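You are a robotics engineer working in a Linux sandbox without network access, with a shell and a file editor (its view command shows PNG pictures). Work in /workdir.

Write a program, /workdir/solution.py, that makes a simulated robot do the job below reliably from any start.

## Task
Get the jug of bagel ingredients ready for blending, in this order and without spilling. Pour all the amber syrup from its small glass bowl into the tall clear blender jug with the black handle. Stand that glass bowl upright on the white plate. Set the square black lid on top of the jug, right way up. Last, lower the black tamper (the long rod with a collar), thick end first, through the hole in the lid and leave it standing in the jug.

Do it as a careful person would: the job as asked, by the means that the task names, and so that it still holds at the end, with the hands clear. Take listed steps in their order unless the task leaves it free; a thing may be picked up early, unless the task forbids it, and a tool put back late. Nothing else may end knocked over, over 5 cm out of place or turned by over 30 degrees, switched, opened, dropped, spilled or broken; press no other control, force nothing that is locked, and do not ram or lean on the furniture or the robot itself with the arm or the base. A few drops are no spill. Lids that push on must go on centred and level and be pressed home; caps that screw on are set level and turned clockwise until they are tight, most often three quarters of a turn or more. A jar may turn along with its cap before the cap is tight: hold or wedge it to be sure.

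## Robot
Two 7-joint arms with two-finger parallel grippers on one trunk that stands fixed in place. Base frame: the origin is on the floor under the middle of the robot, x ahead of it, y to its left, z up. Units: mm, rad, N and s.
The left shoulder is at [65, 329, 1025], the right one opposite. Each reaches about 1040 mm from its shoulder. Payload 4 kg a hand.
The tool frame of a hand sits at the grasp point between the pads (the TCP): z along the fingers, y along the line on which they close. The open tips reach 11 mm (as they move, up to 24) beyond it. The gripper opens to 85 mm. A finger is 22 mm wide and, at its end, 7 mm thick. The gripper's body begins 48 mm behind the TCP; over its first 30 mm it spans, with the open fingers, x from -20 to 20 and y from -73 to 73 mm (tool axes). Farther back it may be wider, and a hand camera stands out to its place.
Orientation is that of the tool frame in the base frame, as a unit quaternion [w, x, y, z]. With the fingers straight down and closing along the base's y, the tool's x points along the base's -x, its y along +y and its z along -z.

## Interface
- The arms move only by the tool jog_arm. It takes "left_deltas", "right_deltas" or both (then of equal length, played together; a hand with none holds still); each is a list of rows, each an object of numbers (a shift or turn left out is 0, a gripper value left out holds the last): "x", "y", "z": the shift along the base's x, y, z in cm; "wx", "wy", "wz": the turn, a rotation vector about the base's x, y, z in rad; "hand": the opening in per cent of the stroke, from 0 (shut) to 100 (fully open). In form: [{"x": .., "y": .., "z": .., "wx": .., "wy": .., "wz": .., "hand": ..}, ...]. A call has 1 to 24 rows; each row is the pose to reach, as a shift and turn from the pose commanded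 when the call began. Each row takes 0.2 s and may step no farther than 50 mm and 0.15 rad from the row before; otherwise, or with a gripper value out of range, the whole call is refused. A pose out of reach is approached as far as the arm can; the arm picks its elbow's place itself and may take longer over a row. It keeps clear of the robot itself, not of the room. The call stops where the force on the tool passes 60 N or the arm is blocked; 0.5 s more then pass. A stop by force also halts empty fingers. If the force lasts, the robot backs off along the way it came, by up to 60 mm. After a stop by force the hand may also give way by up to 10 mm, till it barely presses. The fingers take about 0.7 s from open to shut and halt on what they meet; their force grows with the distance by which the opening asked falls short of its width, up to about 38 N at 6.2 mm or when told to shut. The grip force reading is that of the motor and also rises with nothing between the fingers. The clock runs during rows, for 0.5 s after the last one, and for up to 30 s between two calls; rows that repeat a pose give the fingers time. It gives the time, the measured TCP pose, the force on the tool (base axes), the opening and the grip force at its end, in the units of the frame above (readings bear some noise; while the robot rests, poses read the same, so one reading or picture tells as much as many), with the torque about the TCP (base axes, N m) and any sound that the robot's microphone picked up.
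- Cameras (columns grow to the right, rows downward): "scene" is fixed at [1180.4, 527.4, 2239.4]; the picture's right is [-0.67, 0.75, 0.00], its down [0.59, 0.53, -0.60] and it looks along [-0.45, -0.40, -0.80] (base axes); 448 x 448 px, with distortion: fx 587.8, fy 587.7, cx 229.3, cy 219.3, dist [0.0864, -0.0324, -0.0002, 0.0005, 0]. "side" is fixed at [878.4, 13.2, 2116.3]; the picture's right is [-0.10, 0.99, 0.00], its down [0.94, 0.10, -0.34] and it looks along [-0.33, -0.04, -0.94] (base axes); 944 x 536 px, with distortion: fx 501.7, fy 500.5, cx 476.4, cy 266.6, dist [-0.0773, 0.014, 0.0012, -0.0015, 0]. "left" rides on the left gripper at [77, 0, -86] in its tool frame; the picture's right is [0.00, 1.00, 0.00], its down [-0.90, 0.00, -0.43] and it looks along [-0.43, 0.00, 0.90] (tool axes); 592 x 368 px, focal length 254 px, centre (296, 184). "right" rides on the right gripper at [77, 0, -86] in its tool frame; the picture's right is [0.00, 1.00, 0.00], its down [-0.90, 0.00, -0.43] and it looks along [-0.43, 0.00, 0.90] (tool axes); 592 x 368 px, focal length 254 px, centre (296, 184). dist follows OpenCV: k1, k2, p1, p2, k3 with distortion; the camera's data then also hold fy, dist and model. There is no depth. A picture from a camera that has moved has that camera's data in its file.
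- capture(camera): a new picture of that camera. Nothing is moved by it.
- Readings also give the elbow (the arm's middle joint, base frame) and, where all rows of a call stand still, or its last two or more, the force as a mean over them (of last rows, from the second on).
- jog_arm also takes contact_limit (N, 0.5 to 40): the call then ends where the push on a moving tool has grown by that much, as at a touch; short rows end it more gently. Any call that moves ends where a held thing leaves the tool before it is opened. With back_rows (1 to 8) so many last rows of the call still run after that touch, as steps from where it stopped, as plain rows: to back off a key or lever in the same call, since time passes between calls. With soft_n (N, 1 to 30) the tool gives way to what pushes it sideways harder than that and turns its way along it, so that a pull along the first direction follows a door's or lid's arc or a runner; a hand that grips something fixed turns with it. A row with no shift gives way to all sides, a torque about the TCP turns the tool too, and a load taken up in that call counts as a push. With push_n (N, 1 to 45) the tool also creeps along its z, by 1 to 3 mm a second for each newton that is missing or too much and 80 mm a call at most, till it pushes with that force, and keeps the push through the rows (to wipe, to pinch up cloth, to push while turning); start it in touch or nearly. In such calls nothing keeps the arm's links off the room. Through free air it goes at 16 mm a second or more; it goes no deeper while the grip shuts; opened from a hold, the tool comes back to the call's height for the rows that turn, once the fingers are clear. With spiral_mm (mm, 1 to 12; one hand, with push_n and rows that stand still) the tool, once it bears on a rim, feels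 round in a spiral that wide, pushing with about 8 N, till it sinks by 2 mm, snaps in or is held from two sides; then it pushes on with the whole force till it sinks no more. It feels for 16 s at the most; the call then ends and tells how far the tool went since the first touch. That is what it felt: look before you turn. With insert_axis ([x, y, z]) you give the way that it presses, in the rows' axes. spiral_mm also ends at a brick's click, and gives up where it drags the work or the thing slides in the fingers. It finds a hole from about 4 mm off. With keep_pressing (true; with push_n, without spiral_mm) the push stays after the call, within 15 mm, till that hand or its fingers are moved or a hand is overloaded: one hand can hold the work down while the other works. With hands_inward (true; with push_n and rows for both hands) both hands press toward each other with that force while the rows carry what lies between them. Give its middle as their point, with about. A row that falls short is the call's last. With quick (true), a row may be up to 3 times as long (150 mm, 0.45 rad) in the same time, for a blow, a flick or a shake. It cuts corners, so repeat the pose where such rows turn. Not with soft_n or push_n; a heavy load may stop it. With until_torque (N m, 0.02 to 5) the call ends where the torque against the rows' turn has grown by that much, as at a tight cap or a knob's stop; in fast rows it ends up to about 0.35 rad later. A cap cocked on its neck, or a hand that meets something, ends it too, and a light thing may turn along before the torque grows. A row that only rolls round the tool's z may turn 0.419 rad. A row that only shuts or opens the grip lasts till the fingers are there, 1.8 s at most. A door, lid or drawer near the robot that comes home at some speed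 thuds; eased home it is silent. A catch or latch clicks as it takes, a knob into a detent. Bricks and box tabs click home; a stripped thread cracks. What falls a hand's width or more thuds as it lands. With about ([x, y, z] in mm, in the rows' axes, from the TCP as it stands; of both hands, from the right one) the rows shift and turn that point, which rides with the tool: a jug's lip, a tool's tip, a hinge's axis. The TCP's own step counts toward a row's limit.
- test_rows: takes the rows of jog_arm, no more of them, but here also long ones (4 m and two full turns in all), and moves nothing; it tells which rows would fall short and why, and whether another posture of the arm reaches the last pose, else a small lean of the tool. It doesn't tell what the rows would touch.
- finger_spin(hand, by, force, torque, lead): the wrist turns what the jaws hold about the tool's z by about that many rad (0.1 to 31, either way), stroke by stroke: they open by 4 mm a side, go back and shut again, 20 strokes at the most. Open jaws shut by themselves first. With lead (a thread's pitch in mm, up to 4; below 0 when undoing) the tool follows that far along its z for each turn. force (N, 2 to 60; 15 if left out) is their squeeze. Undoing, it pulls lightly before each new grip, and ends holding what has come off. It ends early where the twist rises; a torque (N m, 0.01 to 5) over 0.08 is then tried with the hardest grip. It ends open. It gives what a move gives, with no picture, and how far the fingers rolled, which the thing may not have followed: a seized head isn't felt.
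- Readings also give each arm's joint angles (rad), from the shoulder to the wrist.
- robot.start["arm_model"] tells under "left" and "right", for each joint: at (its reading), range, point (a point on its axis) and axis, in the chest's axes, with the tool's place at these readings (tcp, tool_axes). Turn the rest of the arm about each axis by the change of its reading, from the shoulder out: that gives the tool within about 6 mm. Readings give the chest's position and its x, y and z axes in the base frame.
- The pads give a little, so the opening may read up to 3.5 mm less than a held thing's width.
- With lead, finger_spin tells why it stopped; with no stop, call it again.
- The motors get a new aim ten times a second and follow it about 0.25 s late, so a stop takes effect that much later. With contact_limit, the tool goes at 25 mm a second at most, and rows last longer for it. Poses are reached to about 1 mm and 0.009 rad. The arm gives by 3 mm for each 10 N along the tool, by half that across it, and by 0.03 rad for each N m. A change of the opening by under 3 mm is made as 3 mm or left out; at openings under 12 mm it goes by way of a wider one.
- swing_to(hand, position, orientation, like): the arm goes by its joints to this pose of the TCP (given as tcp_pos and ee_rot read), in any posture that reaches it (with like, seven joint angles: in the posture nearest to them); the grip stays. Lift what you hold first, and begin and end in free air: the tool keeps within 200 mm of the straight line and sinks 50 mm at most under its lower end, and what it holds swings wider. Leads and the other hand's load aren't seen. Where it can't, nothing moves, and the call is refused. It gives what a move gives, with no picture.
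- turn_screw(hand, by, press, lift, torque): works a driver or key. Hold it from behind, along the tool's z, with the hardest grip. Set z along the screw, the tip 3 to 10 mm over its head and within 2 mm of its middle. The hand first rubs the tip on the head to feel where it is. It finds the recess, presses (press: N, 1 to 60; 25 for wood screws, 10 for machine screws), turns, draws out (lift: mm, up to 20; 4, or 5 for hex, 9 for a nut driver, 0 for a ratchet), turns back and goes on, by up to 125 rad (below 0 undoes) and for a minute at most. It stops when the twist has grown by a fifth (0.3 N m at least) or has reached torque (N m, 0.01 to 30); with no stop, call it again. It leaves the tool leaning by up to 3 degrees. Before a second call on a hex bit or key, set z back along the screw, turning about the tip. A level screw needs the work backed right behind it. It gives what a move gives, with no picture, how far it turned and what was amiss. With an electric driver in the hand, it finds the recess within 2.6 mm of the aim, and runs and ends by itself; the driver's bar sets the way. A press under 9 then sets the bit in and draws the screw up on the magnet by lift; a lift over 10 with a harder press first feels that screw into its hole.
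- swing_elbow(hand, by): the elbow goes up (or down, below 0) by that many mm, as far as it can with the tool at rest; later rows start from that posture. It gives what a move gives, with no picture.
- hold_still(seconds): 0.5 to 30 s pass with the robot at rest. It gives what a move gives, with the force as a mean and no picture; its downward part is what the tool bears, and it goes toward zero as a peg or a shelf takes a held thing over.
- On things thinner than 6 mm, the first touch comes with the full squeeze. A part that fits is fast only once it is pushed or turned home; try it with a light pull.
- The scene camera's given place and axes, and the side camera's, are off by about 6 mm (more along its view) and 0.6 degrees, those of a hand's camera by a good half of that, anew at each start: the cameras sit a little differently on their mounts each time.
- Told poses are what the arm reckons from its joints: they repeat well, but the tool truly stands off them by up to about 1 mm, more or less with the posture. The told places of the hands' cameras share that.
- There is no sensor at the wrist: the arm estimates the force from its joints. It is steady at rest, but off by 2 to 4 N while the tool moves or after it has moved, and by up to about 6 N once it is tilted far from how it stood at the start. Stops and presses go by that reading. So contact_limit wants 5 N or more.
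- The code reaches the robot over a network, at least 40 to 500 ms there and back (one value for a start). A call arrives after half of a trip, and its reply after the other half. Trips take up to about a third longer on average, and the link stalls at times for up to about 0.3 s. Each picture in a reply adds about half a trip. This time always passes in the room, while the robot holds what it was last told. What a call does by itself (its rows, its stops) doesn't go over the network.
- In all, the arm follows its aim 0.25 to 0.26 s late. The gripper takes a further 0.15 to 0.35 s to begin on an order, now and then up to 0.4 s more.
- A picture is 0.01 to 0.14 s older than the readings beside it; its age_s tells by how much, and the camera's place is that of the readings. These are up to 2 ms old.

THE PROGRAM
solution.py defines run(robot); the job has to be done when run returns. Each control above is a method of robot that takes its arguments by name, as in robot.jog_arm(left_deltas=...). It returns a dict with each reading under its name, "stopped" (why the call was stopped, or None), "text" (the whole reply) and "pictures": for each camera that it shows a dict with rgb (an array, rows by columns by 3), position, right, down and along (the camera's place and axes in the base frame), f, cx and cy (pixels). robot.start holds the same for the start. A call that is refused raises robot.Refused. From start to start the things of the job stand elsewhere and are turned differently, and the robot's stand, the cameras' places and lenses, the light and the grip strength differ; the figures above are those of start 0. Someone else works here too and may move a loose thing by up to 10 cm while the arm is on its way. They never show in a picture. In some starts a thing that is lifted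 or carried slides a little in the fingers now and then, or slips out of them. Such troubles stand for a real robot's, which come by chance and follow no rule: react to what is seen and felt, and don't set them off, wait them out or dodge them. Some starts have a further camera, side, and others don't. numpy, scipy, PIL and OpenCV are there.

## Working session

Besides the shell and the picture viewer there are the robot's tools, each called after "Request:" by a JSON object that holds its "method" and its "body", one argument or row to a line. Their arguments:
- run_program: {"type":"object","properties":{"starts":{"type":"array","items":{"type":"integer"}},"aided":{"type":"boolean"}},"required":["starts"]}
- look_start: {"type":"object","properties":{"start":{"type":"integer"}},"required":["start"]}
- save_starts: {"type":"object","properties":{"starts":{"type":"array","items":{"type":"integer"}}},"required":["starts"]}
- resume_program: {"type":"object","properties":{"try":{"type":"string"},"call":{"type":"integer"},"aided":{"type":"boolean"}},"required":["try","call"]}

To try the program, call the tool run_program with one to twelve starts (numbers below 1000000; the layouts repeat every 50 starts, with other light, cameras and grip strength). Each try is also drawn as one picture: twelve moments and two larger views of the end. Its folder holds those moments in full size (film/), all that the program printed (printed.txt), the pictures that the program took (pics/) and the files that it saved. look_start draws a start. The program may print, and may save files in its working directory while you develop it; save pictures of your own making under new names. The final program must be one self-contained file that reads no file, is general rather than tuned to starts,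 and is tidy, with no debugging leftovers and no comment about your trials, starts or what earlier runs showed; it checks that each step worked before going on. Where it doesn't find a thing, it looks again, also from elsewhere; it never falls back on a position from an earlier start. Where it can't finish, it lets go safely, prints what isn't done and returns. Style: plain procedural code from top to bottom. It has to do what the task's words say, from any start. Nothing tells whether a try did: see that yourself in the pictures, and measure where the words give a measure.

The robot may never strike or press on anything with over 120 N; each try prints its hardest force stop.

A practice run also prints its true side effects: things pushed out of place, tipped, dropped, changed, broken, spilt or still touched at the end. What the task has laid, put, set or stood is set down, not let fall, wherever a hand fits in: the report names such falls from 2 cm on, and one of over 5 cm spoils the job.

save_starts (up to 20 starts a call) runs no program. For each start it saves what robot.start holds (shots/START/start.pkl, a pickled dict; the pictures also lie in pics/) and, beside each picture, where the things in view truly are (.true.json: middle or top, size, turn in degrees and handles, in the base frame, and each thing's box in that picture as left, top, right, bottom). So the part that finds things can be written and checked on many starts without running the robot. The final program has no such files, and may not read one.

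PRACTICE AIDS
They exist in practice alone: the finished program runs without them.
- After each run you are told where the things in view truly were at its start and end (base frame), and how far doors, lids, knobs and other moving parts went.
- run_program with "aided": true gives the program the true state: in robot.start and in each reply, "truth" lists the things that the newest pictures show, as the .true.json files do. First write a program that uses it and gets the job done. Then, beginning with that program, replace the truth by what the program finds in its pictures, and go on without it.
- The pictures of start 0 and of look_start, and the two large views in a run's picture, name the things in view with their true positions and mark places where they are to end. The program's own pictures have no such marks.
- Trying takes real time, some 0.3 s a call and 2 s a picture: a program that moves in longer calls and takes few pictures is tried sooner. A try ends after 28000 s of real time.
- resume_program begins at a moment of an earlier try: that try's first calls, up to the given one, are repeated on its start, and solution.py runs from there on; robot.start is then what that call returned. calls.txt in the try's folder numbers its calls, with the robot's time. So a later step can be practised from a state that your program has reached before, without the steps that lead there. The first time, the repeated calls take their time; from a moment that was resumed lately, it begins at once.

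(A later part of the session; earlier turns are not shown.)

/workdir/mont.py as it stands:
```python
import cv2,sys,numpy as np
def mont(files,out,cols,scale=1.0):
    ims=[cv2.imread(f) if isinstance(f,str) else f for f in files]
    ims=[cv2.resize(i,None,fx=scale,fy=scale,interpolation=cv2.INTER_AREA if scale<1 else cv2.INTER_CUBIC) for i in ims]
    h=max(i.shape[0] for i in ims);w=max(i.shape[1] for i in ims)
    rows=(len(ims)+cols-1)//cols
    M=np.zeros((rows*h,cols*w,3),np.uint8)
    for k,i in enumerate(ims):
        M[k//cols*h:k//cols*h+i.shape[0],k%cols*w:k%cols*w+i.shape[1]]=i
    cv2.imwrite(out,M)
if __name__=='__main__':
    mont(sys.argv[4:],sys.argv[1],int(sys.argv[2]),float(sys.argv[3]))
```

View /workdir/v/a.png

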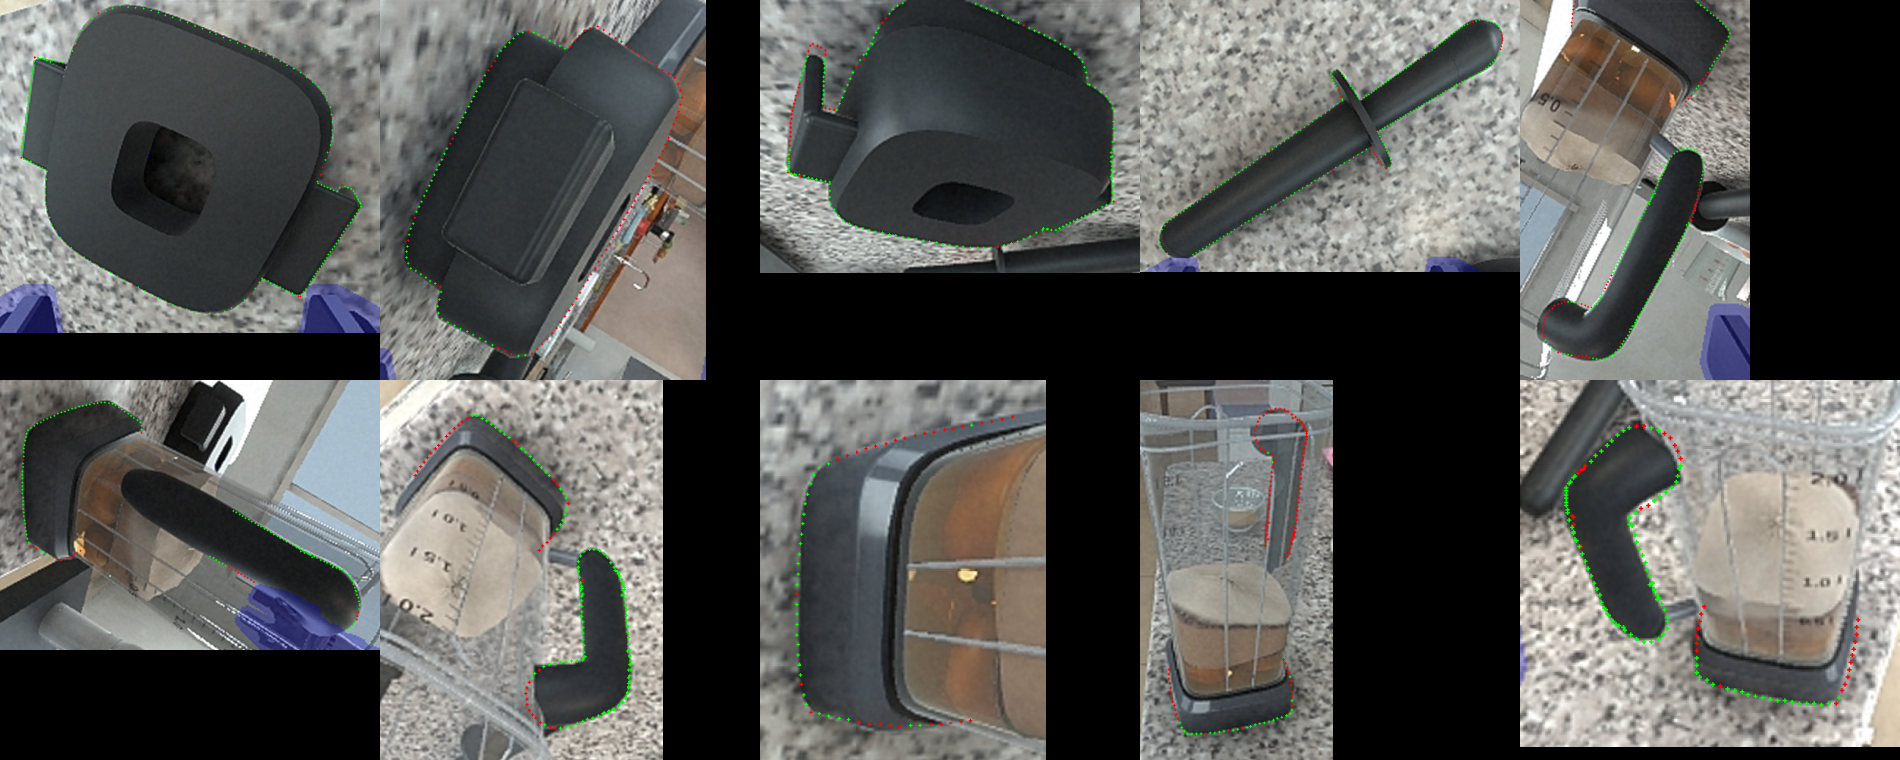

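```bash
cd /workdir && ls -la . dev runs && cat dev/motion.py
```

```text
.:
total 68
drwxr-xr-x  8 agent agent  4096 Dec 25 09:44 .
drwxr-xr-x 22 root  root   4096 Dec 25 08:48 ..
drwxr-xr-x  2 agent agent  4096 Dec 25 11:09 dev
-rw-r--r--  1 agent agent   616 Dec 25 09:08 mont.py
drwxr-xr-x  2 agent agent  4096 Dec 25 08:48 pics
drwxr-xr-x 16 agent agent  4096 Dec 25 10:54 runs
drwxr-xr-x 42 agent agent  4096 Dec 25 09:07 shots
-rw-r--r--  1 agent agent   689 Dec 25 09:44 show.py
-rw-r--r--  1 agent agent 23191 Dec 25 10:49 solution.py
drwxr-xr-x  3 agent agent  4096 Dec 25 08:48 start0
-rw-r--r--  1 agent agent   777 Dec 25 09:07 tab.py
drwxr-xr-x  2 agent agent  4096 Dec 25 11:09 v

dev:
total 104
drwxr-xr-x 2 agent agent  4096 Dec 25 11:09 .
drwxr-xr-x 8 agent agent  4096 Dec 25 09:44 ..
-rw-r--r-- 1 agent agent  9685 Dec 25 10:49 aid.py
-rw-r--r-- 1 agent agent  2304 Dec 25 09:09 base.py
-rw-r--r-- 1 agent agent  2942 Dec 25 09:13 cal.py
-rw-r--r-- 1 agent agent  1165 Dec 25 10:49 dbg.py
-rw-r--r-- 1 agent agent  1361 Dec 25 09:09 e1.py
-rw-r--r-- 1 agent agent  2844 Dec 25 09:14 e2.py
-rw-r--r-- 1 agent agent  3485 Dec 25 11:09 fitshape.py
-rw-r--r-- 1 agent agent  1742 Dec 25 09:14 kin.py
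-rw-r--r-- 1 agent agent  1849 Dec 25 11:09 lab.py
-rw-r--r-- 1 agent agent 12341 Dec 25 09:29 motion.py
-rw-r--r-- 1 agent agent   746 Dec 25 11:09 shapes.py
-rw-r--r-- 1 agent agent   368 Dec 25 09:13 t1.py
-rw-r--r-- 1 agent agent   942 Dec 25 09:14 t2.py
-rw-r--r-- 1 agent agent   816 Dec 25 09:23 t3.py
-rw-r--r-- 1 agent agent   724 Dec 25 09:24 t4.py
-rw-r--r-- 1 agent agent 12205 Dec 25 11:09 vision.py
-rw-r--r-- 1 agent agent  1003 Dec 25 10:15 x1.py

runs:
total 64
drwxr-xr-x 16 agent agent 4096 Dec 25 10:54 .
drwxr-xr-x  8 agent agent 4096 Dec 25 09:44 ..
drwxr-xr-x  4 agent agent 4096 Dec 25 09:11 003_start2
drwxr-xr-x  4 agent agent 4096 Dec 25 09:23 004_start2
drwxr-xr-x  4 agent agent 4096 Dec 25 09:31 005_start2
drwxr-xr-x  4 agent agent 4096 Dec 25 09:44 006_start2
drwxr-xr-x  4 agent agent 4096 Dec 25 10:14 007_start2
drwxr-xr-x  4 agent agent 4096 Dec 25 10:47 008_start2
drwxr-xr-x  4 agent agent 4096 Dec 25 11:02 009_start0
drwxr-xr-x  4 agent agent 4096 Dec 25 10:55 009_start1
drwxr-xr-x  4 agent agent 4096 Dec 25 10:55 009_start10
drwxr-xr-x  4 agent agent 4096 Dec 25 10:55 009_start12
drwxr-xr-x  4 agent agent 4096 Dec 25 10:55 009_start3
drwxr-xr-x  4 agent agent 4096 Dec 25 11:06 009_start5
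drwxr-xr-x  4 agent agent 4096 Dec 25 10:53 009_start6
drwxr-xr-x  4 agent agent 4096 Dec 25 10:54 009_start7
import numpy as np
import cv2
from scipy.optimize import least_squares
from scipy.spatial.transform import Rotation

# Lengths are in mm, angles in rad, and poses are 4 x 4 matrices in the base frame.
X, Y, Z = np.eye(3)
SIDE = {"left": 1.0, "right": -1.0}
OTHER = {"left": "right", "right": "left"}
CAMERA_AT = np.array([77.0, 0.0, -86.0])

STATE = {}


class Stuck(Exception):
    """A step that could not be done."""


# ---------------------------------------------------------------- geometry

def unit(v):
    v = np.asarray(v, float)
    return v / np.linalg.norm(v, axis=-1, keepdims=True)


def heading(angle):
    return np.array([np.cos(angle), np.sin(angle), 0.0])


def bearing(v):
    return np.arctan2(v[1], v[0])


def wrap(angle):
    return (angle + np.pi) % (2 * np.pi) - np.pi


def shift(v):
    T = np.eye(4)
    T[:3, 3] = v
    return T


def turn(vector):
    T = np.eye(4)
    T[:3, :3] = cv2.Rodrigues(np.asarray(vector, float))[0]
    return T


def turn_vector(T):
    return Rotation.from_matrix(T[..., :3, :3]).as_rotvec()


def apply(T, points):
    return np.asarray(points, float) @ T[:3, :3].T + T[:3, 3]


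def inverse(T):
    return np.linalg.inv(T)


def yaw_of(T):
    return bearing(T[:3, 0])


def tilt_of(T):
    return np.arccos(np.clip(T[2, 2], -1, 1))


def raised(T, dz):
    return shift(dz * Z) @ T


def backed(T, distance):
    return T @ shift(-distance * Z)


def aimed(point, yaw, pitch):
    """Tool pose whose fingers lean from straight down towards yaw, with the camera on top."""
    return shift(point) @ turn(yaw * Z) @ turn(-pitch * Y) @ turn(np.pi * X)


def line(a, b, count):
    """Poses on the straight way from a (left out) to b."""
    w = turn_vector(b @ inverse(a))
    poses = []
    for s in np.arange(1, count + 1) / count:
        T = turn(w * s) @ a
        T[:3, 3] = a[:3, 3] + s * (b[:3, 3] - a[:3, 3])
        poses.append(T)
    return poses


def lean_and_twist(hand, T):
    """Splits an orientation into a lean and a twist that is unwound to suit the last joint."""
    axis = np.cross(-Z, T[:3, 2])
    lean = axis * np.arctan2(np.linalg.norm(axis), -T[2, 2]) / max(np.linalg.norm(axis), 1e-9)
    middle = -0.5 * SIDE[hand]
    return lean, middle + wrap(yaw_of(turn(-lean) @ T) - middle)


def sweep(hand, a, b, via, count):
    """Poses from a (left out) to b through the points via, turning the way the wrist allows."""
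    (lean_a, twist_a), (lean_b, twist_b) = lean_and_twist(hand, a), lean_and_twist(hand, b)
    points = np.array([a[:3, 3], *via, b[:3, 3]])
    run = np.r_[0, np.cumsum(np.linalg.norm(np.diff(points, axis=0), axis=1) + 1e-3)]
    poses = []
    for s in np.arange(1, count + 1) / count:
        place = [np.interp(s * run[-1], run, points[:, k]) for k in range(3)]
        poses.append(shift(place) @ turn(lean_a + s * (lean_b - lean_a))
                     @ turn((twist_a + s * (twist_b - twist_a)) * Z) @ turn(np.pi * X))
    return poses


# ---------------------------------------------------------------- arm model and path checks

# Balls (x, y, z, radius) in the tool frame that cover the wrist, camera and gripper.
HAND_BALLS = np.array([
    [0, 0, -300, 52], [0, 0, -245, 50], [0, 0, -195, 46], [0, 0, -150, 44], [0, 0, -110, 42],
    [62, 25, -125, 34], [62, -25, -125, 34], [72, 0, -100, 26],
    [0, 45, -65, 26], [0, -45, -65, 26], [0, 42, -30, 20], [0, -42, -30, 20],
    [0, 0, 8, 14]], float)


def arm_model(start, hand):
    told = start["arm_model"][hand]
    origin, axes = np.array(start["chest position"]), np.array(start["chest axes"])
    axis = unit(np.array(told["axis"]) @ axes)
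    tool = shift(origin + np.array(told["tcp"]) @ axes)
    tool[:3, :3] = Rotation.from_matrix((np.array(told["tool_axes"]) @ axes).T).as_matrix()
    return {"at": np.array(told["at"]), "range": np.array(told["range"]), "axis": axis, "tool": tool,
            "point": origin + np.array(told["point"]) @ axes,
            "skew": np.cross(np.eye(3)[None], axis[:, None])}


def forward(hand, q):
    """Tool poses, joint points and joint axes for a batch of postures."""
    arm = STATE["arm"][hand]
    T = np.tile(np.eye(4), (len(q), 1, 1))
    points, axes = np.zeros((2, len(q), 7, 3))
    for i in range(7):
        points[:, i] = T[:, :3, :3] @ arm["point"][i] + T[:, :3, 3]
        axes[:, i] = T[:, :3, :3] @ arm["axis"][i]
        a, K = (q[:, i] - arm["at"][i])[:, None, None], arm["skew"][i]
        T[:, :3, :3] = T[:, :3, :3] @ (np.eye(3) + np.sin(a) * K + (1 - np.cos(a)) * (K @ K))
        T[:, :3, 3] = points[:, i] - T[:, :3, :3] @ arm["point"][i]
    return T @ arm["tool"], points, axes


def solve(hand, q, goals, rounds):
    """Moves a batch of postures to tool poses, shunning joint ends. Gives postures and misses."""
    low, high = STATE["arm"][hand]["range"].T
    for k in range(rounds + 1):
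        T, points, axes = forward(hand, q)
        error = np.c_[(goals[:, :3, 3] - T[:, :3, 3]) / 300,
                      turn_vector(goals[:, :3, :3] @ T[:, :3, :3].transpose(0, 2, 1))]
        if k == rounds:
            return q, 300 * np.linalg.norm(error, axis=1)
        Jt = np.concatenate([np.cross(axes, T[:, None, :3, 3] - points) / 300, axes], axis=2)
        J = Jt.transpose(0, 2, 1)
        drift = 0.2 * (k < rounds - 1) * (np.exp((low - q) / 0.25) - np.exp((q - high) / 0.25))
        rest = np.linalg.solve(J @ Jt + 1e-3 * np.eye(6), error[..., None] - J @ drift[..., None])
        dq = drift + (Jt @ rest)[..., 0]
        q = np.clip(q + dq / np.maximum(1, np.abs(dq).max(axis=1) / 0.4)[:, None], low, high)


def joints(hand):
    return np.array(STATE["reply"][hand + "_joint angles"], float)


def arm_balls(hand, q, load=None):
    """Centres and radii of balls that cover the arm, its hand and the balls of a load."""
    T, points, _ = forward(hand, q)
    carried = HAND_BALLS if load is None else np.r_[HAND_BALLS, load]
    links = [points[:, a] + s * (points[:, b] - points[:, a])
             for a, b in ((1, 3), (3, 5)) for s in (0.2, 0.4, 0.6, 0.8, 1.0)]
    centres = np.concatenate([np.stack(links, axis=1),
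                              carried[:, :3] @ T[:, :3, :3].transpose(0, 2, 1) + T[:, None, :3, 3]], axis=1)
    return centres, np.r_[np.full(len(links), 52.0), carried[:, 3]]


def room_left(centres, radii, posts):
    """Least gap between balls and upright posts (x, y, radius, top)."""
    beside = np.linalg.norm(centres[..., None, :2] - posts[:, :2], axis=-1) - posts[:, 2]
    above = centres[..., None, 2] - posts[:, 3]
    gap = np.where((beside > 0) & (above > 0), np.hypot(beside, above), np.maximum(beside, above))
    return (gap.min(axis=-1) - radii).min(axis=-1)


def rate_paths(hand, paths, posts, load=None, q=None):
    """Plays paths of equal length on the arm model. Gives a cost for each; under 100 is usable."""
    paths = np.array(paths)
    q = np.tile(joints(hand) if q is None else q, (len(paths), 1))
    low, high = STATE["arm"][hand]["range"].T
    others, other_radii = arm_balls(OTHER[hand], joints(OTHER[hand])[None])
    first_gap = room_left(*arm_balls(hand, q[:1], load), posts)
    first_margin = np.minimum(q - low, high - q).min()
    cost, worst = np.zeros((2, len(paths)))
    for k in range(paths.shape[1]):
        before = q
        q, miss = solve(hand, q, paths[:, k], 4)
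        centres, radii = arm_balls(hand, q, load)
        apart = np.linalg.norm(centres[:, :, None] - others[0], axis=-1) - other_radii - radii[:, None]
        gap = np.minimum(room_left(centres, radii, posts), apart.min(axis=(1, 2)) - 30)
        margin = np.minimum(q - low, high - q).min(axis=1)
        bend = np.minimum(np.abs(q[:, 5]), q[:, 3] - 0.15)
        strain = (60 * np.clip(1 - margin / 0.3, 0, 1) ** 2 + 30 * np.clip(1 - bend / 0.4, 0, 1) ** 2
                  + 60 * np.clip(1 - gap / 45, 0, 1) ** 2)
        worst = np.maximum(worst, 100 * (miss > 4) + np.maximum(miss - 4, 0)
                           + (gap < np.minimum(5, first_gap - 2)) * (100 + np.abs(gap))
                           + 100 * (margin < min(0.02, first_margin - 0.02)))
        cost += np.linalg.norm(q - before, axis=1) + 0.5 * strain / paths.shape[1]
    return np.minimum(cost + 0.25 * strain, 99) + worst


# ---------------------------------------------------------------- moving

def order(name, **arguments):
    reply = getattr(STATE["robot"], name)(**arguments)
    if "left_tcp_pos" in reply:
        STATE["reply"] = reply
    return reply


def tool_pose(hand):
    w, x, y, z = STATE["reply"][hand + "_ee_rot"]
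    T = shift(STATE["reply"][hand + "_tcp_pos"])
    T[:3, :3] = Rotation.from_quat([x, y, z, w]).as_matrix()
    return T


def finger_gap(hand):
    return STATE["reply"][hand + "_finger_gap"]


def rows_to(origin, poses):
    rows = []
    for T in poses:
        values = np.r_[(T[:3, 3] - origin[:3, 3]) / 10, turn_vector(T[:3, :3] @ origin[:3, :3].T)]
        rows.append(dict(zip(("x", "y", "z", "wx", "wy", "wz"), values.tolist())))
    return rows


def next_rows(poses, pace):
    """Cuts up to 24 rows, eased at both ends, from a path. Gives them and the rest of the path."""
    poses = np.array(poses)
    moves = np.linalg.norm(np.diff(poses[:, :3, 3], axis=0), axis=1) / 44
    turns = np.linalg.norm(turn_vector(poses[1:, :3, :3] @ poses[:-1, :3, :3].transpose(0, 2, 1)), axis=1) / 0.13
    run = np.r_[0, np.cumsum(np.maximum(moves, turns) / pace + 1e-6)]
    calls = np.ceil(run[-1] / 22)
    length = run[-1] / calls
    count = int(np.ceil(length)) + (2 if length > 1 else 0)
    steps = np.minimum(1, np.minimum(np.arange(count) + 0.5, count - np.arange(count) - 0.5) / 2)
    cut = []
    for s in length * np.cumsum(steps) / steps.sum():
        i = min(np.searchsorted(run, s, side="right") - 1, len(poses) - 2)
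        part = (s - run[i]) / (run[i + 1] - run[i])
        T = turn(part * turn_vector(poses[i + 1] @ inverse(poses[i]))) @ poses[i]
        T[:3, 3] = poses[i, :3, 3] + part * (poses[i + 1, :3, 3] - poses[i, :3, 3])
        cut.append(T)
    return cut, list(poses[i + 1:]) if calls > 1 else []


def follow(hand, poses, pace=1.0, opening=None, **options):
    """Takes the tool through the poses. Tells whether it got to the last one without a stop."""
    poses = list(poses)
    while poses:
        origin = tool_pose(hand)
        cut, poses = next_rows([origin] + poses, pace)
        rows = rows_to(origin, cut)
        if opening is not None:
            rows[0]["hand"] = opening / 0.85
        reply = order("jog_arm", **{hand + "_deltas": rows}, **options)
        miss = inverse(cut[-1]) @ tool_pose(hand)
        if reply["stopped"] or np.linalg.norm(miss[:3, 3]) > 6 or np.linalg.norm(turn_vector(miss)) > 0.05:
            debug("short", hand, reply["stopped"], miss[:3, 3], [l for l in reply["text"].split("\n") if "reach" in l or "clear" in l])
            return False
    return True


def set_fingers(hand, opening):
    order("jog_arm", **{hand + "_deltas": [{"hand": opening / 0.85}] * 4})
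    return finger_gap(hand)


def ways_to(hand, goal, count=24):
    """Some free-air paths of the tool from where it is to goal."""
    start = tool_pose(hand)
    a, b = start[:3, 3], goal[:3, 3]
    aside = (STATE["arm"][hand]["point"][1] + [330, 30 * SIDE[hand], 200])
    top = max(a[2], b[2]) + 40
    vias = [[], [np.r_[a[:2], top], np.r_[b[:2], top]], [a - 90 * start[:3, 2], b - 90 * goal[:3, 2]],
            [(a + b) / 4 + aside / 2], [aside]]
    return [sweep(hand, start, goal, via, count) for via in vias]


def travel(hand, goals, posts, load=None, pace=1.0, opening=None, penalties=None):
    """Goes through free air to the handiest of the goals, each a short path. Gives its index."""
    for _ in range(3):
        paths, index = [], []
        for i, goal in enumerate(goals):
            for way in ways_to(hand, goal[0]):
                paths.append(way + list(goal[1:]))
                index.append(i)
        cost = rate_paths(hand, paths, posts, load)
        best = np.argmin(cost + (0 if penalties is None else np.array(penalties)[index]))
        debug("travel", hand, index[best], best % 5, cost[best].round(1), (cost < 100).sum(), len(cost))
        if cost[best] >= 100:
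            break
        if follow(hand, paths[best][:24], pace, opening):
            return index[best]
    raise Stuck("the %s arm finds no clear way" % hand)
```

```bash
cd /workdir && cat dev/shapes.py dev/vision.py dev/lab.py dev/dbg.py
```

```text
# ---------------------------------------------------------------- shapes

def ring(radius, z, power=2.0, count=40):
    """Points on a level circle or, with a higher power, on a rounded square."""
    a = np.arange(count) * 2 * np.pi / count
    c, s = np.cos(a), np.sin(a)
    r = radius / (np.abs(c) ** power + np.abs(s) ** power) ** (1 / power)
    return np.c_[r * c, r * s, np.full(count, float(z))]


def stack(profile, power=2.0):
    return np.concatenate([ring(radius, z, power) for radius, z in profile])


def block(xs, ys, zs):
    return np.array([[x, y, z] for x in xs for y in ys for z in zs], float)


def blob(centre, radii):
    return centre + radii * stack([(np.cos(a), np.sin(a)) for a in np.linspace(-1.3, 1.3, 7)])[::2]


# ---------------------------------------------------------------- pictures

def make_view(picture, mount=np.zeros(6)):
    """A picture without distortion, with its camera's pose corrected by the mount's error."""
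    rgb = np.ascontiguousarray(picture["rgb"])
    K = np.array([[picture["f"], 0, picture["cx"]], [0, picture.get("fy", picture["f"]), picture["cy"]], [0, 0, 1]])
    if "dist" in picture:
        rgb = cv2.undistort(rgb, K, np.array(picture["dist"], float))
    pose = shift(picture["position"])
    pose[:3, :3] = Rotation.from_matrix(np.array([picture[k] for k in ("right", "down", "along")]).T).as_matrix()
    return {"rgb": rgb, "grey": cv2.GaussianBlur(rgb.astype(np.float32).mean(axis=2), (0, 0), 0.6),
            "K": K, "pose": pose @ shift(mount[:3]) @ turn(mount[3:6]), "free": rgb.any(axis=2).astype(np.uint8)}


def project(view, points):
    local = (np.asarray(points, float) - view["pose"][:3, 3]) @ view["pose"][:3, :3]
    return (local[..., :2] / np.maximum(local[..., 2:], 5)) * view["K"].diagonal()[:2] + view["K"][:2, 2]


def onto_level(view, pixels, z):
    """Where the rays through pixels meet the level plane at height z."""
    rays = np.c_[pixels, np.ones(len(pixels))] @ (view["pose"][:3, :3] @ inverse(view["K"])).T
    return view["pose"][:3, 3] + rays * (z - view["pose"][2, 3]) / rays[:, 2:]


def sample(image, pixels):
    maps = np.clip(pixels, -50, 5000).astype(np.float32).reshape(-1, pixels.shape[-2], 2)
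    values = cv2.remap(image, maps, None, cv2.INTER_LINEAR)
    return values.reshape(pixels.shape[:-1] + image.shape[2:])


def paint(mask, view, points, value, grow=0):
    """Fills the outline of a convex body in a mask."""
    ahead = (points - view["pose"][:3, 3]) @ view["pose"][:3, 2] > 15
    if ahead.sum() >= 3:
        hull = cv2.convexHull(np.rint(project(view, points[ahead])).astype(np.int32))
        cv2.fillConvexPoly(mask, hull, value)
        if grow:
            cv2.polylines(mask, [hull], True, value, 2 * grow)


def gripper_bodies(gap):
    """Convex bodies, in the tool frame, that cover the fingers and the palm."""
    tip = 24.5 - 13.5 * (gap / 85) ** 2.4
    bodies = [np.r_[block((-22, 22), (-45, 45), (-48,)), block((-36, 36), (-45, 45), (-100,))]]
    for side in (1, -1):
        inner = side * gap / 2
        root = block((-15, 15), (inner, inner + side * 24), (tip - 40,))
        bodies.append(np.r_[block((-11, 11), (inner, inner + side * 8), (tip,)), root])
        bodies.append(np.r_[root, block((-20, 20), (side * 8, side * 70), (-70,)),
                            block((-15, 15), (side * (64 + gap / 8),), (-45,))])
    return bodies


def hide_robot(view, own, tools, gaps, postures):
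    """Marks the parts of a view that the robot covers."""
    for hand in SIDE:
        for body in gripper_bodies(gaps[hand]):
            paint(view["free"], view, apply(tools[hand], body), 0, 3)
        if hand != own:
            centres, radii = arm_balls(hand, postures[hand][None])
            for centre, radius in list(zip(centres[0], radii))[:-5]:
                paint(view["free"], view, blob(centre, radius), 0, 2)
    level = np.r_[ring(150, 0), ring(250, 0), ring(330, 0)] * [0.6, 1.6, 1] + [700, 0, COUNTER]
    pixels = project(view, level)
    clear = sample(view["free"], pixels) > 0
    shades = sample(cv2.blur(view["grey"], (7, 7)), pixels)[clear] if clear.sum() > 15 else view["grey"]
    view["shade"] = max(np.percentile(shades, 60), 60)
    return view


# ---------------------------------------------------------------- hand camera calibration

def worktop_matches(first, second):
    """Pixel pairs of two views that show the same spots of the speckled worktop."""
    cell, half, reach = 1.5, 12, 14
    x, y = np.meshgrid(np.arange(380, 1000, cell), np.arange(-800, 800, cell), indexing="ij")
    grid = np.stack([x, y, np.full_like(x, COUNTER)], axis=-1)
    tops, seen = [], np.ones(x.shape, np.uint8)
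    for view in (first, second):
        pixels = project(view, grid)
        tops.append(sample(view["grey"], pixels))
        seen &= sample(view["free"], pixels) & (np.linalg.norm(grid - view["pose"][:3, 3], axis=-1) < 600)
    seen = cv2.erode(seen, np.ones((37, 37), np.uint8), borderValue=0)
    pairs, wide = [], half + reach
    for i, j in wide + 14 * np.argwhere(seen[wide:-wide:14, wide:-wide:14]):
        patch = tops[0][i - half:i + half + 1, j - half:j + half + 1]
        score = cv2.matchTemplate(tops[1][i - wide:i + wide + 1, j - wide:j + wide + 1], patch, cv2.TM_CCOEFF_NORMED)
        r, c = np.unravel_index(score.argmax(), score.shape)
        if score[r, c] < 0.6 or min(r, c) == 0 or max(r, c) == 2 * reach:
            continue
        down, across = score[r - 1:r + 2, c], score[r, c - 1:c + 2]
        sharp = np.array([2 * s[1] - s[0] - s[2] for s in (down, across)])
        if sharp.min() > 0.04:
            moved = np.array([r, c]) - reach + np.array([s[2] - s[0] for s in (down, across)]) / (2 * sharp)
            pairs.append(np.r_[project(first, grid[i, j]), project(second, grid[i, j] + cell * np.r_[moved, 0])])
    return np.array(pairs).reshape(-1, 4)


def fit_mount(views):
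    """The error of a hand camera's mount that makes its views of the worktop agree."""
    def corrected(mount):
        return [dict(view, pose=view["pose"] @ shift(mount[:3]) @ turn(mount[3:])) for view in views]

    def misfit(mount):
        now = corrected(mount)
        gaps = np.concatenate([onto_level(now[i], pairs[:, :2], COUNTER) - onto_level(now[j], pairs[:, 2:], COUNTER)
                               for i, j, pairs in matches])
        return np.r_[gaps[:, :2].ravel(), mount[:3] / 8, mount[3:] / 0.004]

    mount = np.zeros(6)
    for _ in range(2):
        now = corrected(mount)
        matches = [(i, j, worktop_matches(now[i], now[j])) for i in range(len(now)) for j in range(i)]
        result = least_squares(misfit, mount, loss="cauchy", f_scale=0.6, x_scale=[1] * 3 + [0.003] * 3)
        mount = result.x
    return mount, np.count_nonzero(np.abs(result.fun) < 0.8) // 2


# ---------------------------------------------------------------- fitting outlines

def outline(view, pose, shape):
    """Points of a shape that lie on its visible outline, and their outward normals in the view."""
    hulls, points, normals, owner = [], [], [], []
    for k, body in enumerate(shape["bodies"] + shape.get("screens", [])):
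        pixels = project(view, apply(pose, body))
        corners = cv2.convexHull(pixels.astype(np.float32), returnPoints=False)[:, 0]
        if len(corners) < 3:
            continue
        corners = np.r_[corners, corners[0]]
        edges = np.diff(pixels[corners], axis=0)
        outward = unit(np.c_[edges[:, 1], -edges[:, 0]])
        hulls.append((k, outward, (outward * pixels[corners[:-1]]).sum(axis=1)))
        if k < len(shape["bodies"]):
            run = np.r_[0, np.cumsum(np.linalg.norm(edges, axis=1))]
            spots = np.arange(1, run[-1], max(2.5, run[-1] / 120))
            points.append(np.stack([np.interp(spots, run, body[corners, i]) for i in range(3)], axis=1))
            normals.append(outward[np.searchsorted(run, spots) - 1])
            owner.append(np.full(len(spots), k))
    if not points:
        return np.zeros((0, 3)), np.zeros((0, 2))
    points, normals, owner = (np.concatenate(a) for a in (points, normals, owner))
    beside = project(view, apply(pose, points)) + 1.5 * normals
    keep = sample(view["free"], beside) > 0
    for k, outward, offsets in hulls:
        keep &= (owner == k) | ((beside @ outward.T - offsets).max(axis=1) > 0)
    return points[keep], normals[keep]


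def rim_line(view, pose, shape):
    """Visible points of a shape's round rim and their outward normals in the view."""
    pixels = project(view, apply(pose, shape["rim"]))
    along = unit(np.roll(pixels, -1, axis=0) - np.roll(pixels, 1, axis=0) + 1e-9)
    normals = np.c_[along[:, 1], -along[:, 0]]
    normals *= np.sign((normals * (pixels - pixels.mean(axis=0))).sum())
    keep = sample(view["free"], pixels) > 0
    return shape["rim"][keep], normals[keep]


def edge_offsets(view, pixels, normals, reach, look, scale):
    """How far along its normal each pixel is from the edge sought, and whether there is one."""
    pad = 7
    steps = np.arange(-reach - pad, reach + pad + 1)
    spots = pixels[:, None] + steps[:, None] * normals[:, None]
    along = (normals @ [[0, 1], [-1, 0]])[:, None]
    shades = np.mean([sample(view["grey"], spots + s * along) for s in (-1.5, 0, 1.5)], axis=0) / view["shade"]

    def mean_over(first, last):
        span = 2 * reach + 1
        return np.mean([shades[:, pad + k:pad + k + span] for k in range(first, last + 1)], axis=0)

    if look == "dark":
        inner, outer = mean_over(-4, -1), mean_over(1, 3)
        broad = np.minimum(outer - inner, 0.45) - 1.5 * np.maximum(np.maximum(inner, mean_over(-7, -4)) - 0.45, 0)
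        sharp, least = mean_over(1, 1) - mean_over(-1, -1), 0.12
    elif look == "bright":
        broad = mean_over(-4, -1) - mean_over(1, 3) - 2 * np.abs(mean_over(-7, -5) - mean_over(-4, -2))
        sharp, least = mean_over(-1, -1) - mean_over(1, 1), 0.06
    else:
        w = int(np.clip(round(3.5 * scale), 2, 6))
        broad = mean_over(-(w // 4), w // 4) - np.maximum(mean_over(-w - 1, -w), mean_over(w, w + 1))
        sharp, least = mean_over(-(w // 3), w // 3) - mean_over(-w, -w) / 2 - mean_over(w, w) / 2, 0.04
    rows = np.arange(len(pixels))
    best = (broad - 0.04 * np.abs(steps[pad:-pad]) / reach).argmax(axis=1)
    near = np.clip(best[:, None] + np.arange(-2, 3), 0, 2 * reach)
    weights = np.maximum(sharp[rows[:, None], near], 0) ** 3 + 1e-9
    return (weights * near).sum(axis=1) / weights.sum(axis=1) - reach, broad[rows, best] > least


def measure(view, pose, shape, reach):
    """Outline points of a shape, their normals, the offsets to the edges seen and which were seen."""
    points, normals = (rim_line if "rim" in shape else outline)(view, pose, shape)
    ahead = (apply(pose, points) - view["pose"][:3, 3]) @ view["pose"][:3, 2]
    points, normals = points[ahead > 20], normals[ahead > 20]
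    if not len(points):
        return points, normals, np.zeros(0), np.zeros(0, bool)
    scale = view["K"][0, 0] / np.median(ahead[ahead > 20])
    steps = int(np.clip(round(reach * scale), 3, 40))
    return (points, normals) + edge_offsets(view, project(view, apply(pose, points)), normals, steps,
                                            shape["look"], scale)


def fit_pose(views, pose, shape, spread, reach=12):
    """Moves a shape onto its edges in the views, within spread (mm and rad, in its own frame).

    Gives the pose and the share of the visible outline that then lies on an edge."""
    start, spread, change = pose, np.array(spread, float), np.zeros(6)
    pivot = shift(shape["pivot"])

    def posed(change):
        return start @ pivot @ shift(change[:3] * spread[:3]) @ turn(change[3:] * spread[3:]) @ inverse(pivot)

    for span in np.maximum(reach * np.array([1, 1, 0.7, 0.5, 0.3, 0.2, 0.1]), 2.5):
        slopes, offsets = [], []
        for view in views:
            points, normals, offset, seen = measure(view, pose, shape, span)
            pixels = project(view, apply(pose, points[seen]))
            moved = [project(view, apply(posed(change + d), points[seen])) - pixels for d in 1e-3 * np.eye(6)]
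            slopes.append((np.array(moved) * normals[seen]).sum(axis=-1).T / 1e-3)
            offsets.append(offset[seen])
        slopes, offsets, step = np.concatenate(slopes), np.concatenate(offsets), np.zeros(6)
        if len(offsets) < 12:
            return start, 0.0
        for _ in range(8):
            left = offsets - slopes @ step
            width = max(1.5 * np.median(np.abs(left)), 0.6)
            weighted = slopes.T * (0.3 / (width ** 2 + left ** 2))
            step = np.linalg.solve(weighted @ slopes + np.eye(6), weighted @ offsets - change)
        change = change + step
        pose = posed(change)
    hits = [seen & (np.abs(offset) < 1.5) for _, _, offset, seen in (measure(v, pose, shape, 2.5) for v in views)]
    hits = np.concatenate(hits)
    return pose, hits.sum() / max(len(hits), 40)
import sys,pickle,glob,os
sys.path.insert(0,'/workdir')
from mont import mont
COUNTER=910.0
for f in ('motion','shapes','vision'): exec(open('/workdir/dev/%s.py'%f).read())
np.set_printoptions(precision=2,suppress=True,linewidth=170)
_s=pickle.load(open('/workdir/shots/2/start.pkl','rb'))
STATE['arm']={h:arm_model(_s,h) for h in SIDE}; STATE['reply']=_s
HOME={h:joints(h) for h in SIDE}; HOMET={h:tool_pose(h) for h in SIDE}
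def mk(pic,cam,tools,gaps,mount=np.zeros(6),q=None):
    tools={**HOMET,**tools}; gaps={'left':85,'right':85,**gaps}
    if q is None:
        q={}
        for h in SIDE:
            qq=HOME[h][None]
            for T in sweep(h,HOMET[h],tools[h],[],8): qq,_=solve(h,qq,T[None],3)
            q[h]=qq[0]
    return hide_robot(make_view(pic,mount),cam,tools,gaps,q)
def oldviews(run,mounts=None):
    V=pickle.load(open(glob.glob('/workdir/runs/%03d_*/views.pkl'%run)[0],'rb')); out=[]
    for tag,h,pic,(p,R),tr in V:
        T=shift(p); T[:3,:3]=R
        v=mk(pic,h,{h:T},{},mounts[h] if mounts else np.zeros(6)); v.update(cam=h,tag=tag,truth=tr); out.append(v)
    return out
def overlay(view,pose,shape,sc=2,crop=True,reach=4):
    im=view['rgb'][...,::-1].copy(); im[view['free']==0]=im[view['free']==0]*0.7+np.array([60,0,0])
    im=cv2.resize(im,None,fx=sc,fy=sc,interpolation=cv2.INTER_CUBIC)
    P,N,off,seen=measure(view,pose,shape,reach); px=project(view,apply(pose,P))
    for p,o,s in zip(px,off,seen):
        cv2.circle(im,tuple(np.rint((p+.5)*sc-.5).astype(int)),1,(0,255,0) if s and abs(o)<1.5 else (0,0,255),-1)
    if crop and len(px):
        lo=np.maximum((px.min(0)-15)*sc,0).astype(int); hi=((px.max(0)+15)*sc).astype(int); im=im[lo[1]:hi[1],lo[0]:hi[0]]
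        f=crop/max(im.shape[:2]) if crop is not True else 1
        im=cv2.resize(im,None,fx=f,fy=f,interpolation=cv2.INTER_AREA)
    return im

import pickle as _pk
np.set_printoptions(precision=2, suppress=True, linewidth=170)
LOG = []
_F = open("dbg.txt", "w")
def debug(*a):
    print("%6.1f" % STATE["reply"]["time_s"], *a, file=_F, flush=True)
def truth(name):
    for t in (LOG[-1]["truth"] or []):
        if t["name"].endswith(name): return t
def snap(cam, tag):
    r = order("capture", camera=cam)
    LOG.append(dict(tag=tag, cam=cam, pic=r["pictures"][cam], tool={h: tool_pose(h) for h in SIDE}, gap={h: finger_gap(h) for h in SIDE}, truth=r.get("truth"), t=STATE["reply"]["time_s"]))
    return r
def dump():
    _pk.dump(LOG, open("log.pkl", "wb"))
def state(h, name=None):
    r = STATE["reply"]; t = truth(name) if name else None
    debug(h, r[h+"_tcp_pos"], "F", r[h+"_force"], "gap", r[h+"_finger_gap"], r[h+"_finger_force"], (t["centre"], t["yaw"], t["tilt"]) if t else "", LOG[-1]["tag"])

_order = order
def order(name, **a):
    r = _order(name, **a)
    odd = [l[:160] for l in r["text"].split("\n") if not l.startswith(("left_", "right_", "time_s", "chest", "left joints allow", "right joints allow"))] if name != "capture" else []
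    if odd: debug("   >>", name, odd)
    return r
```

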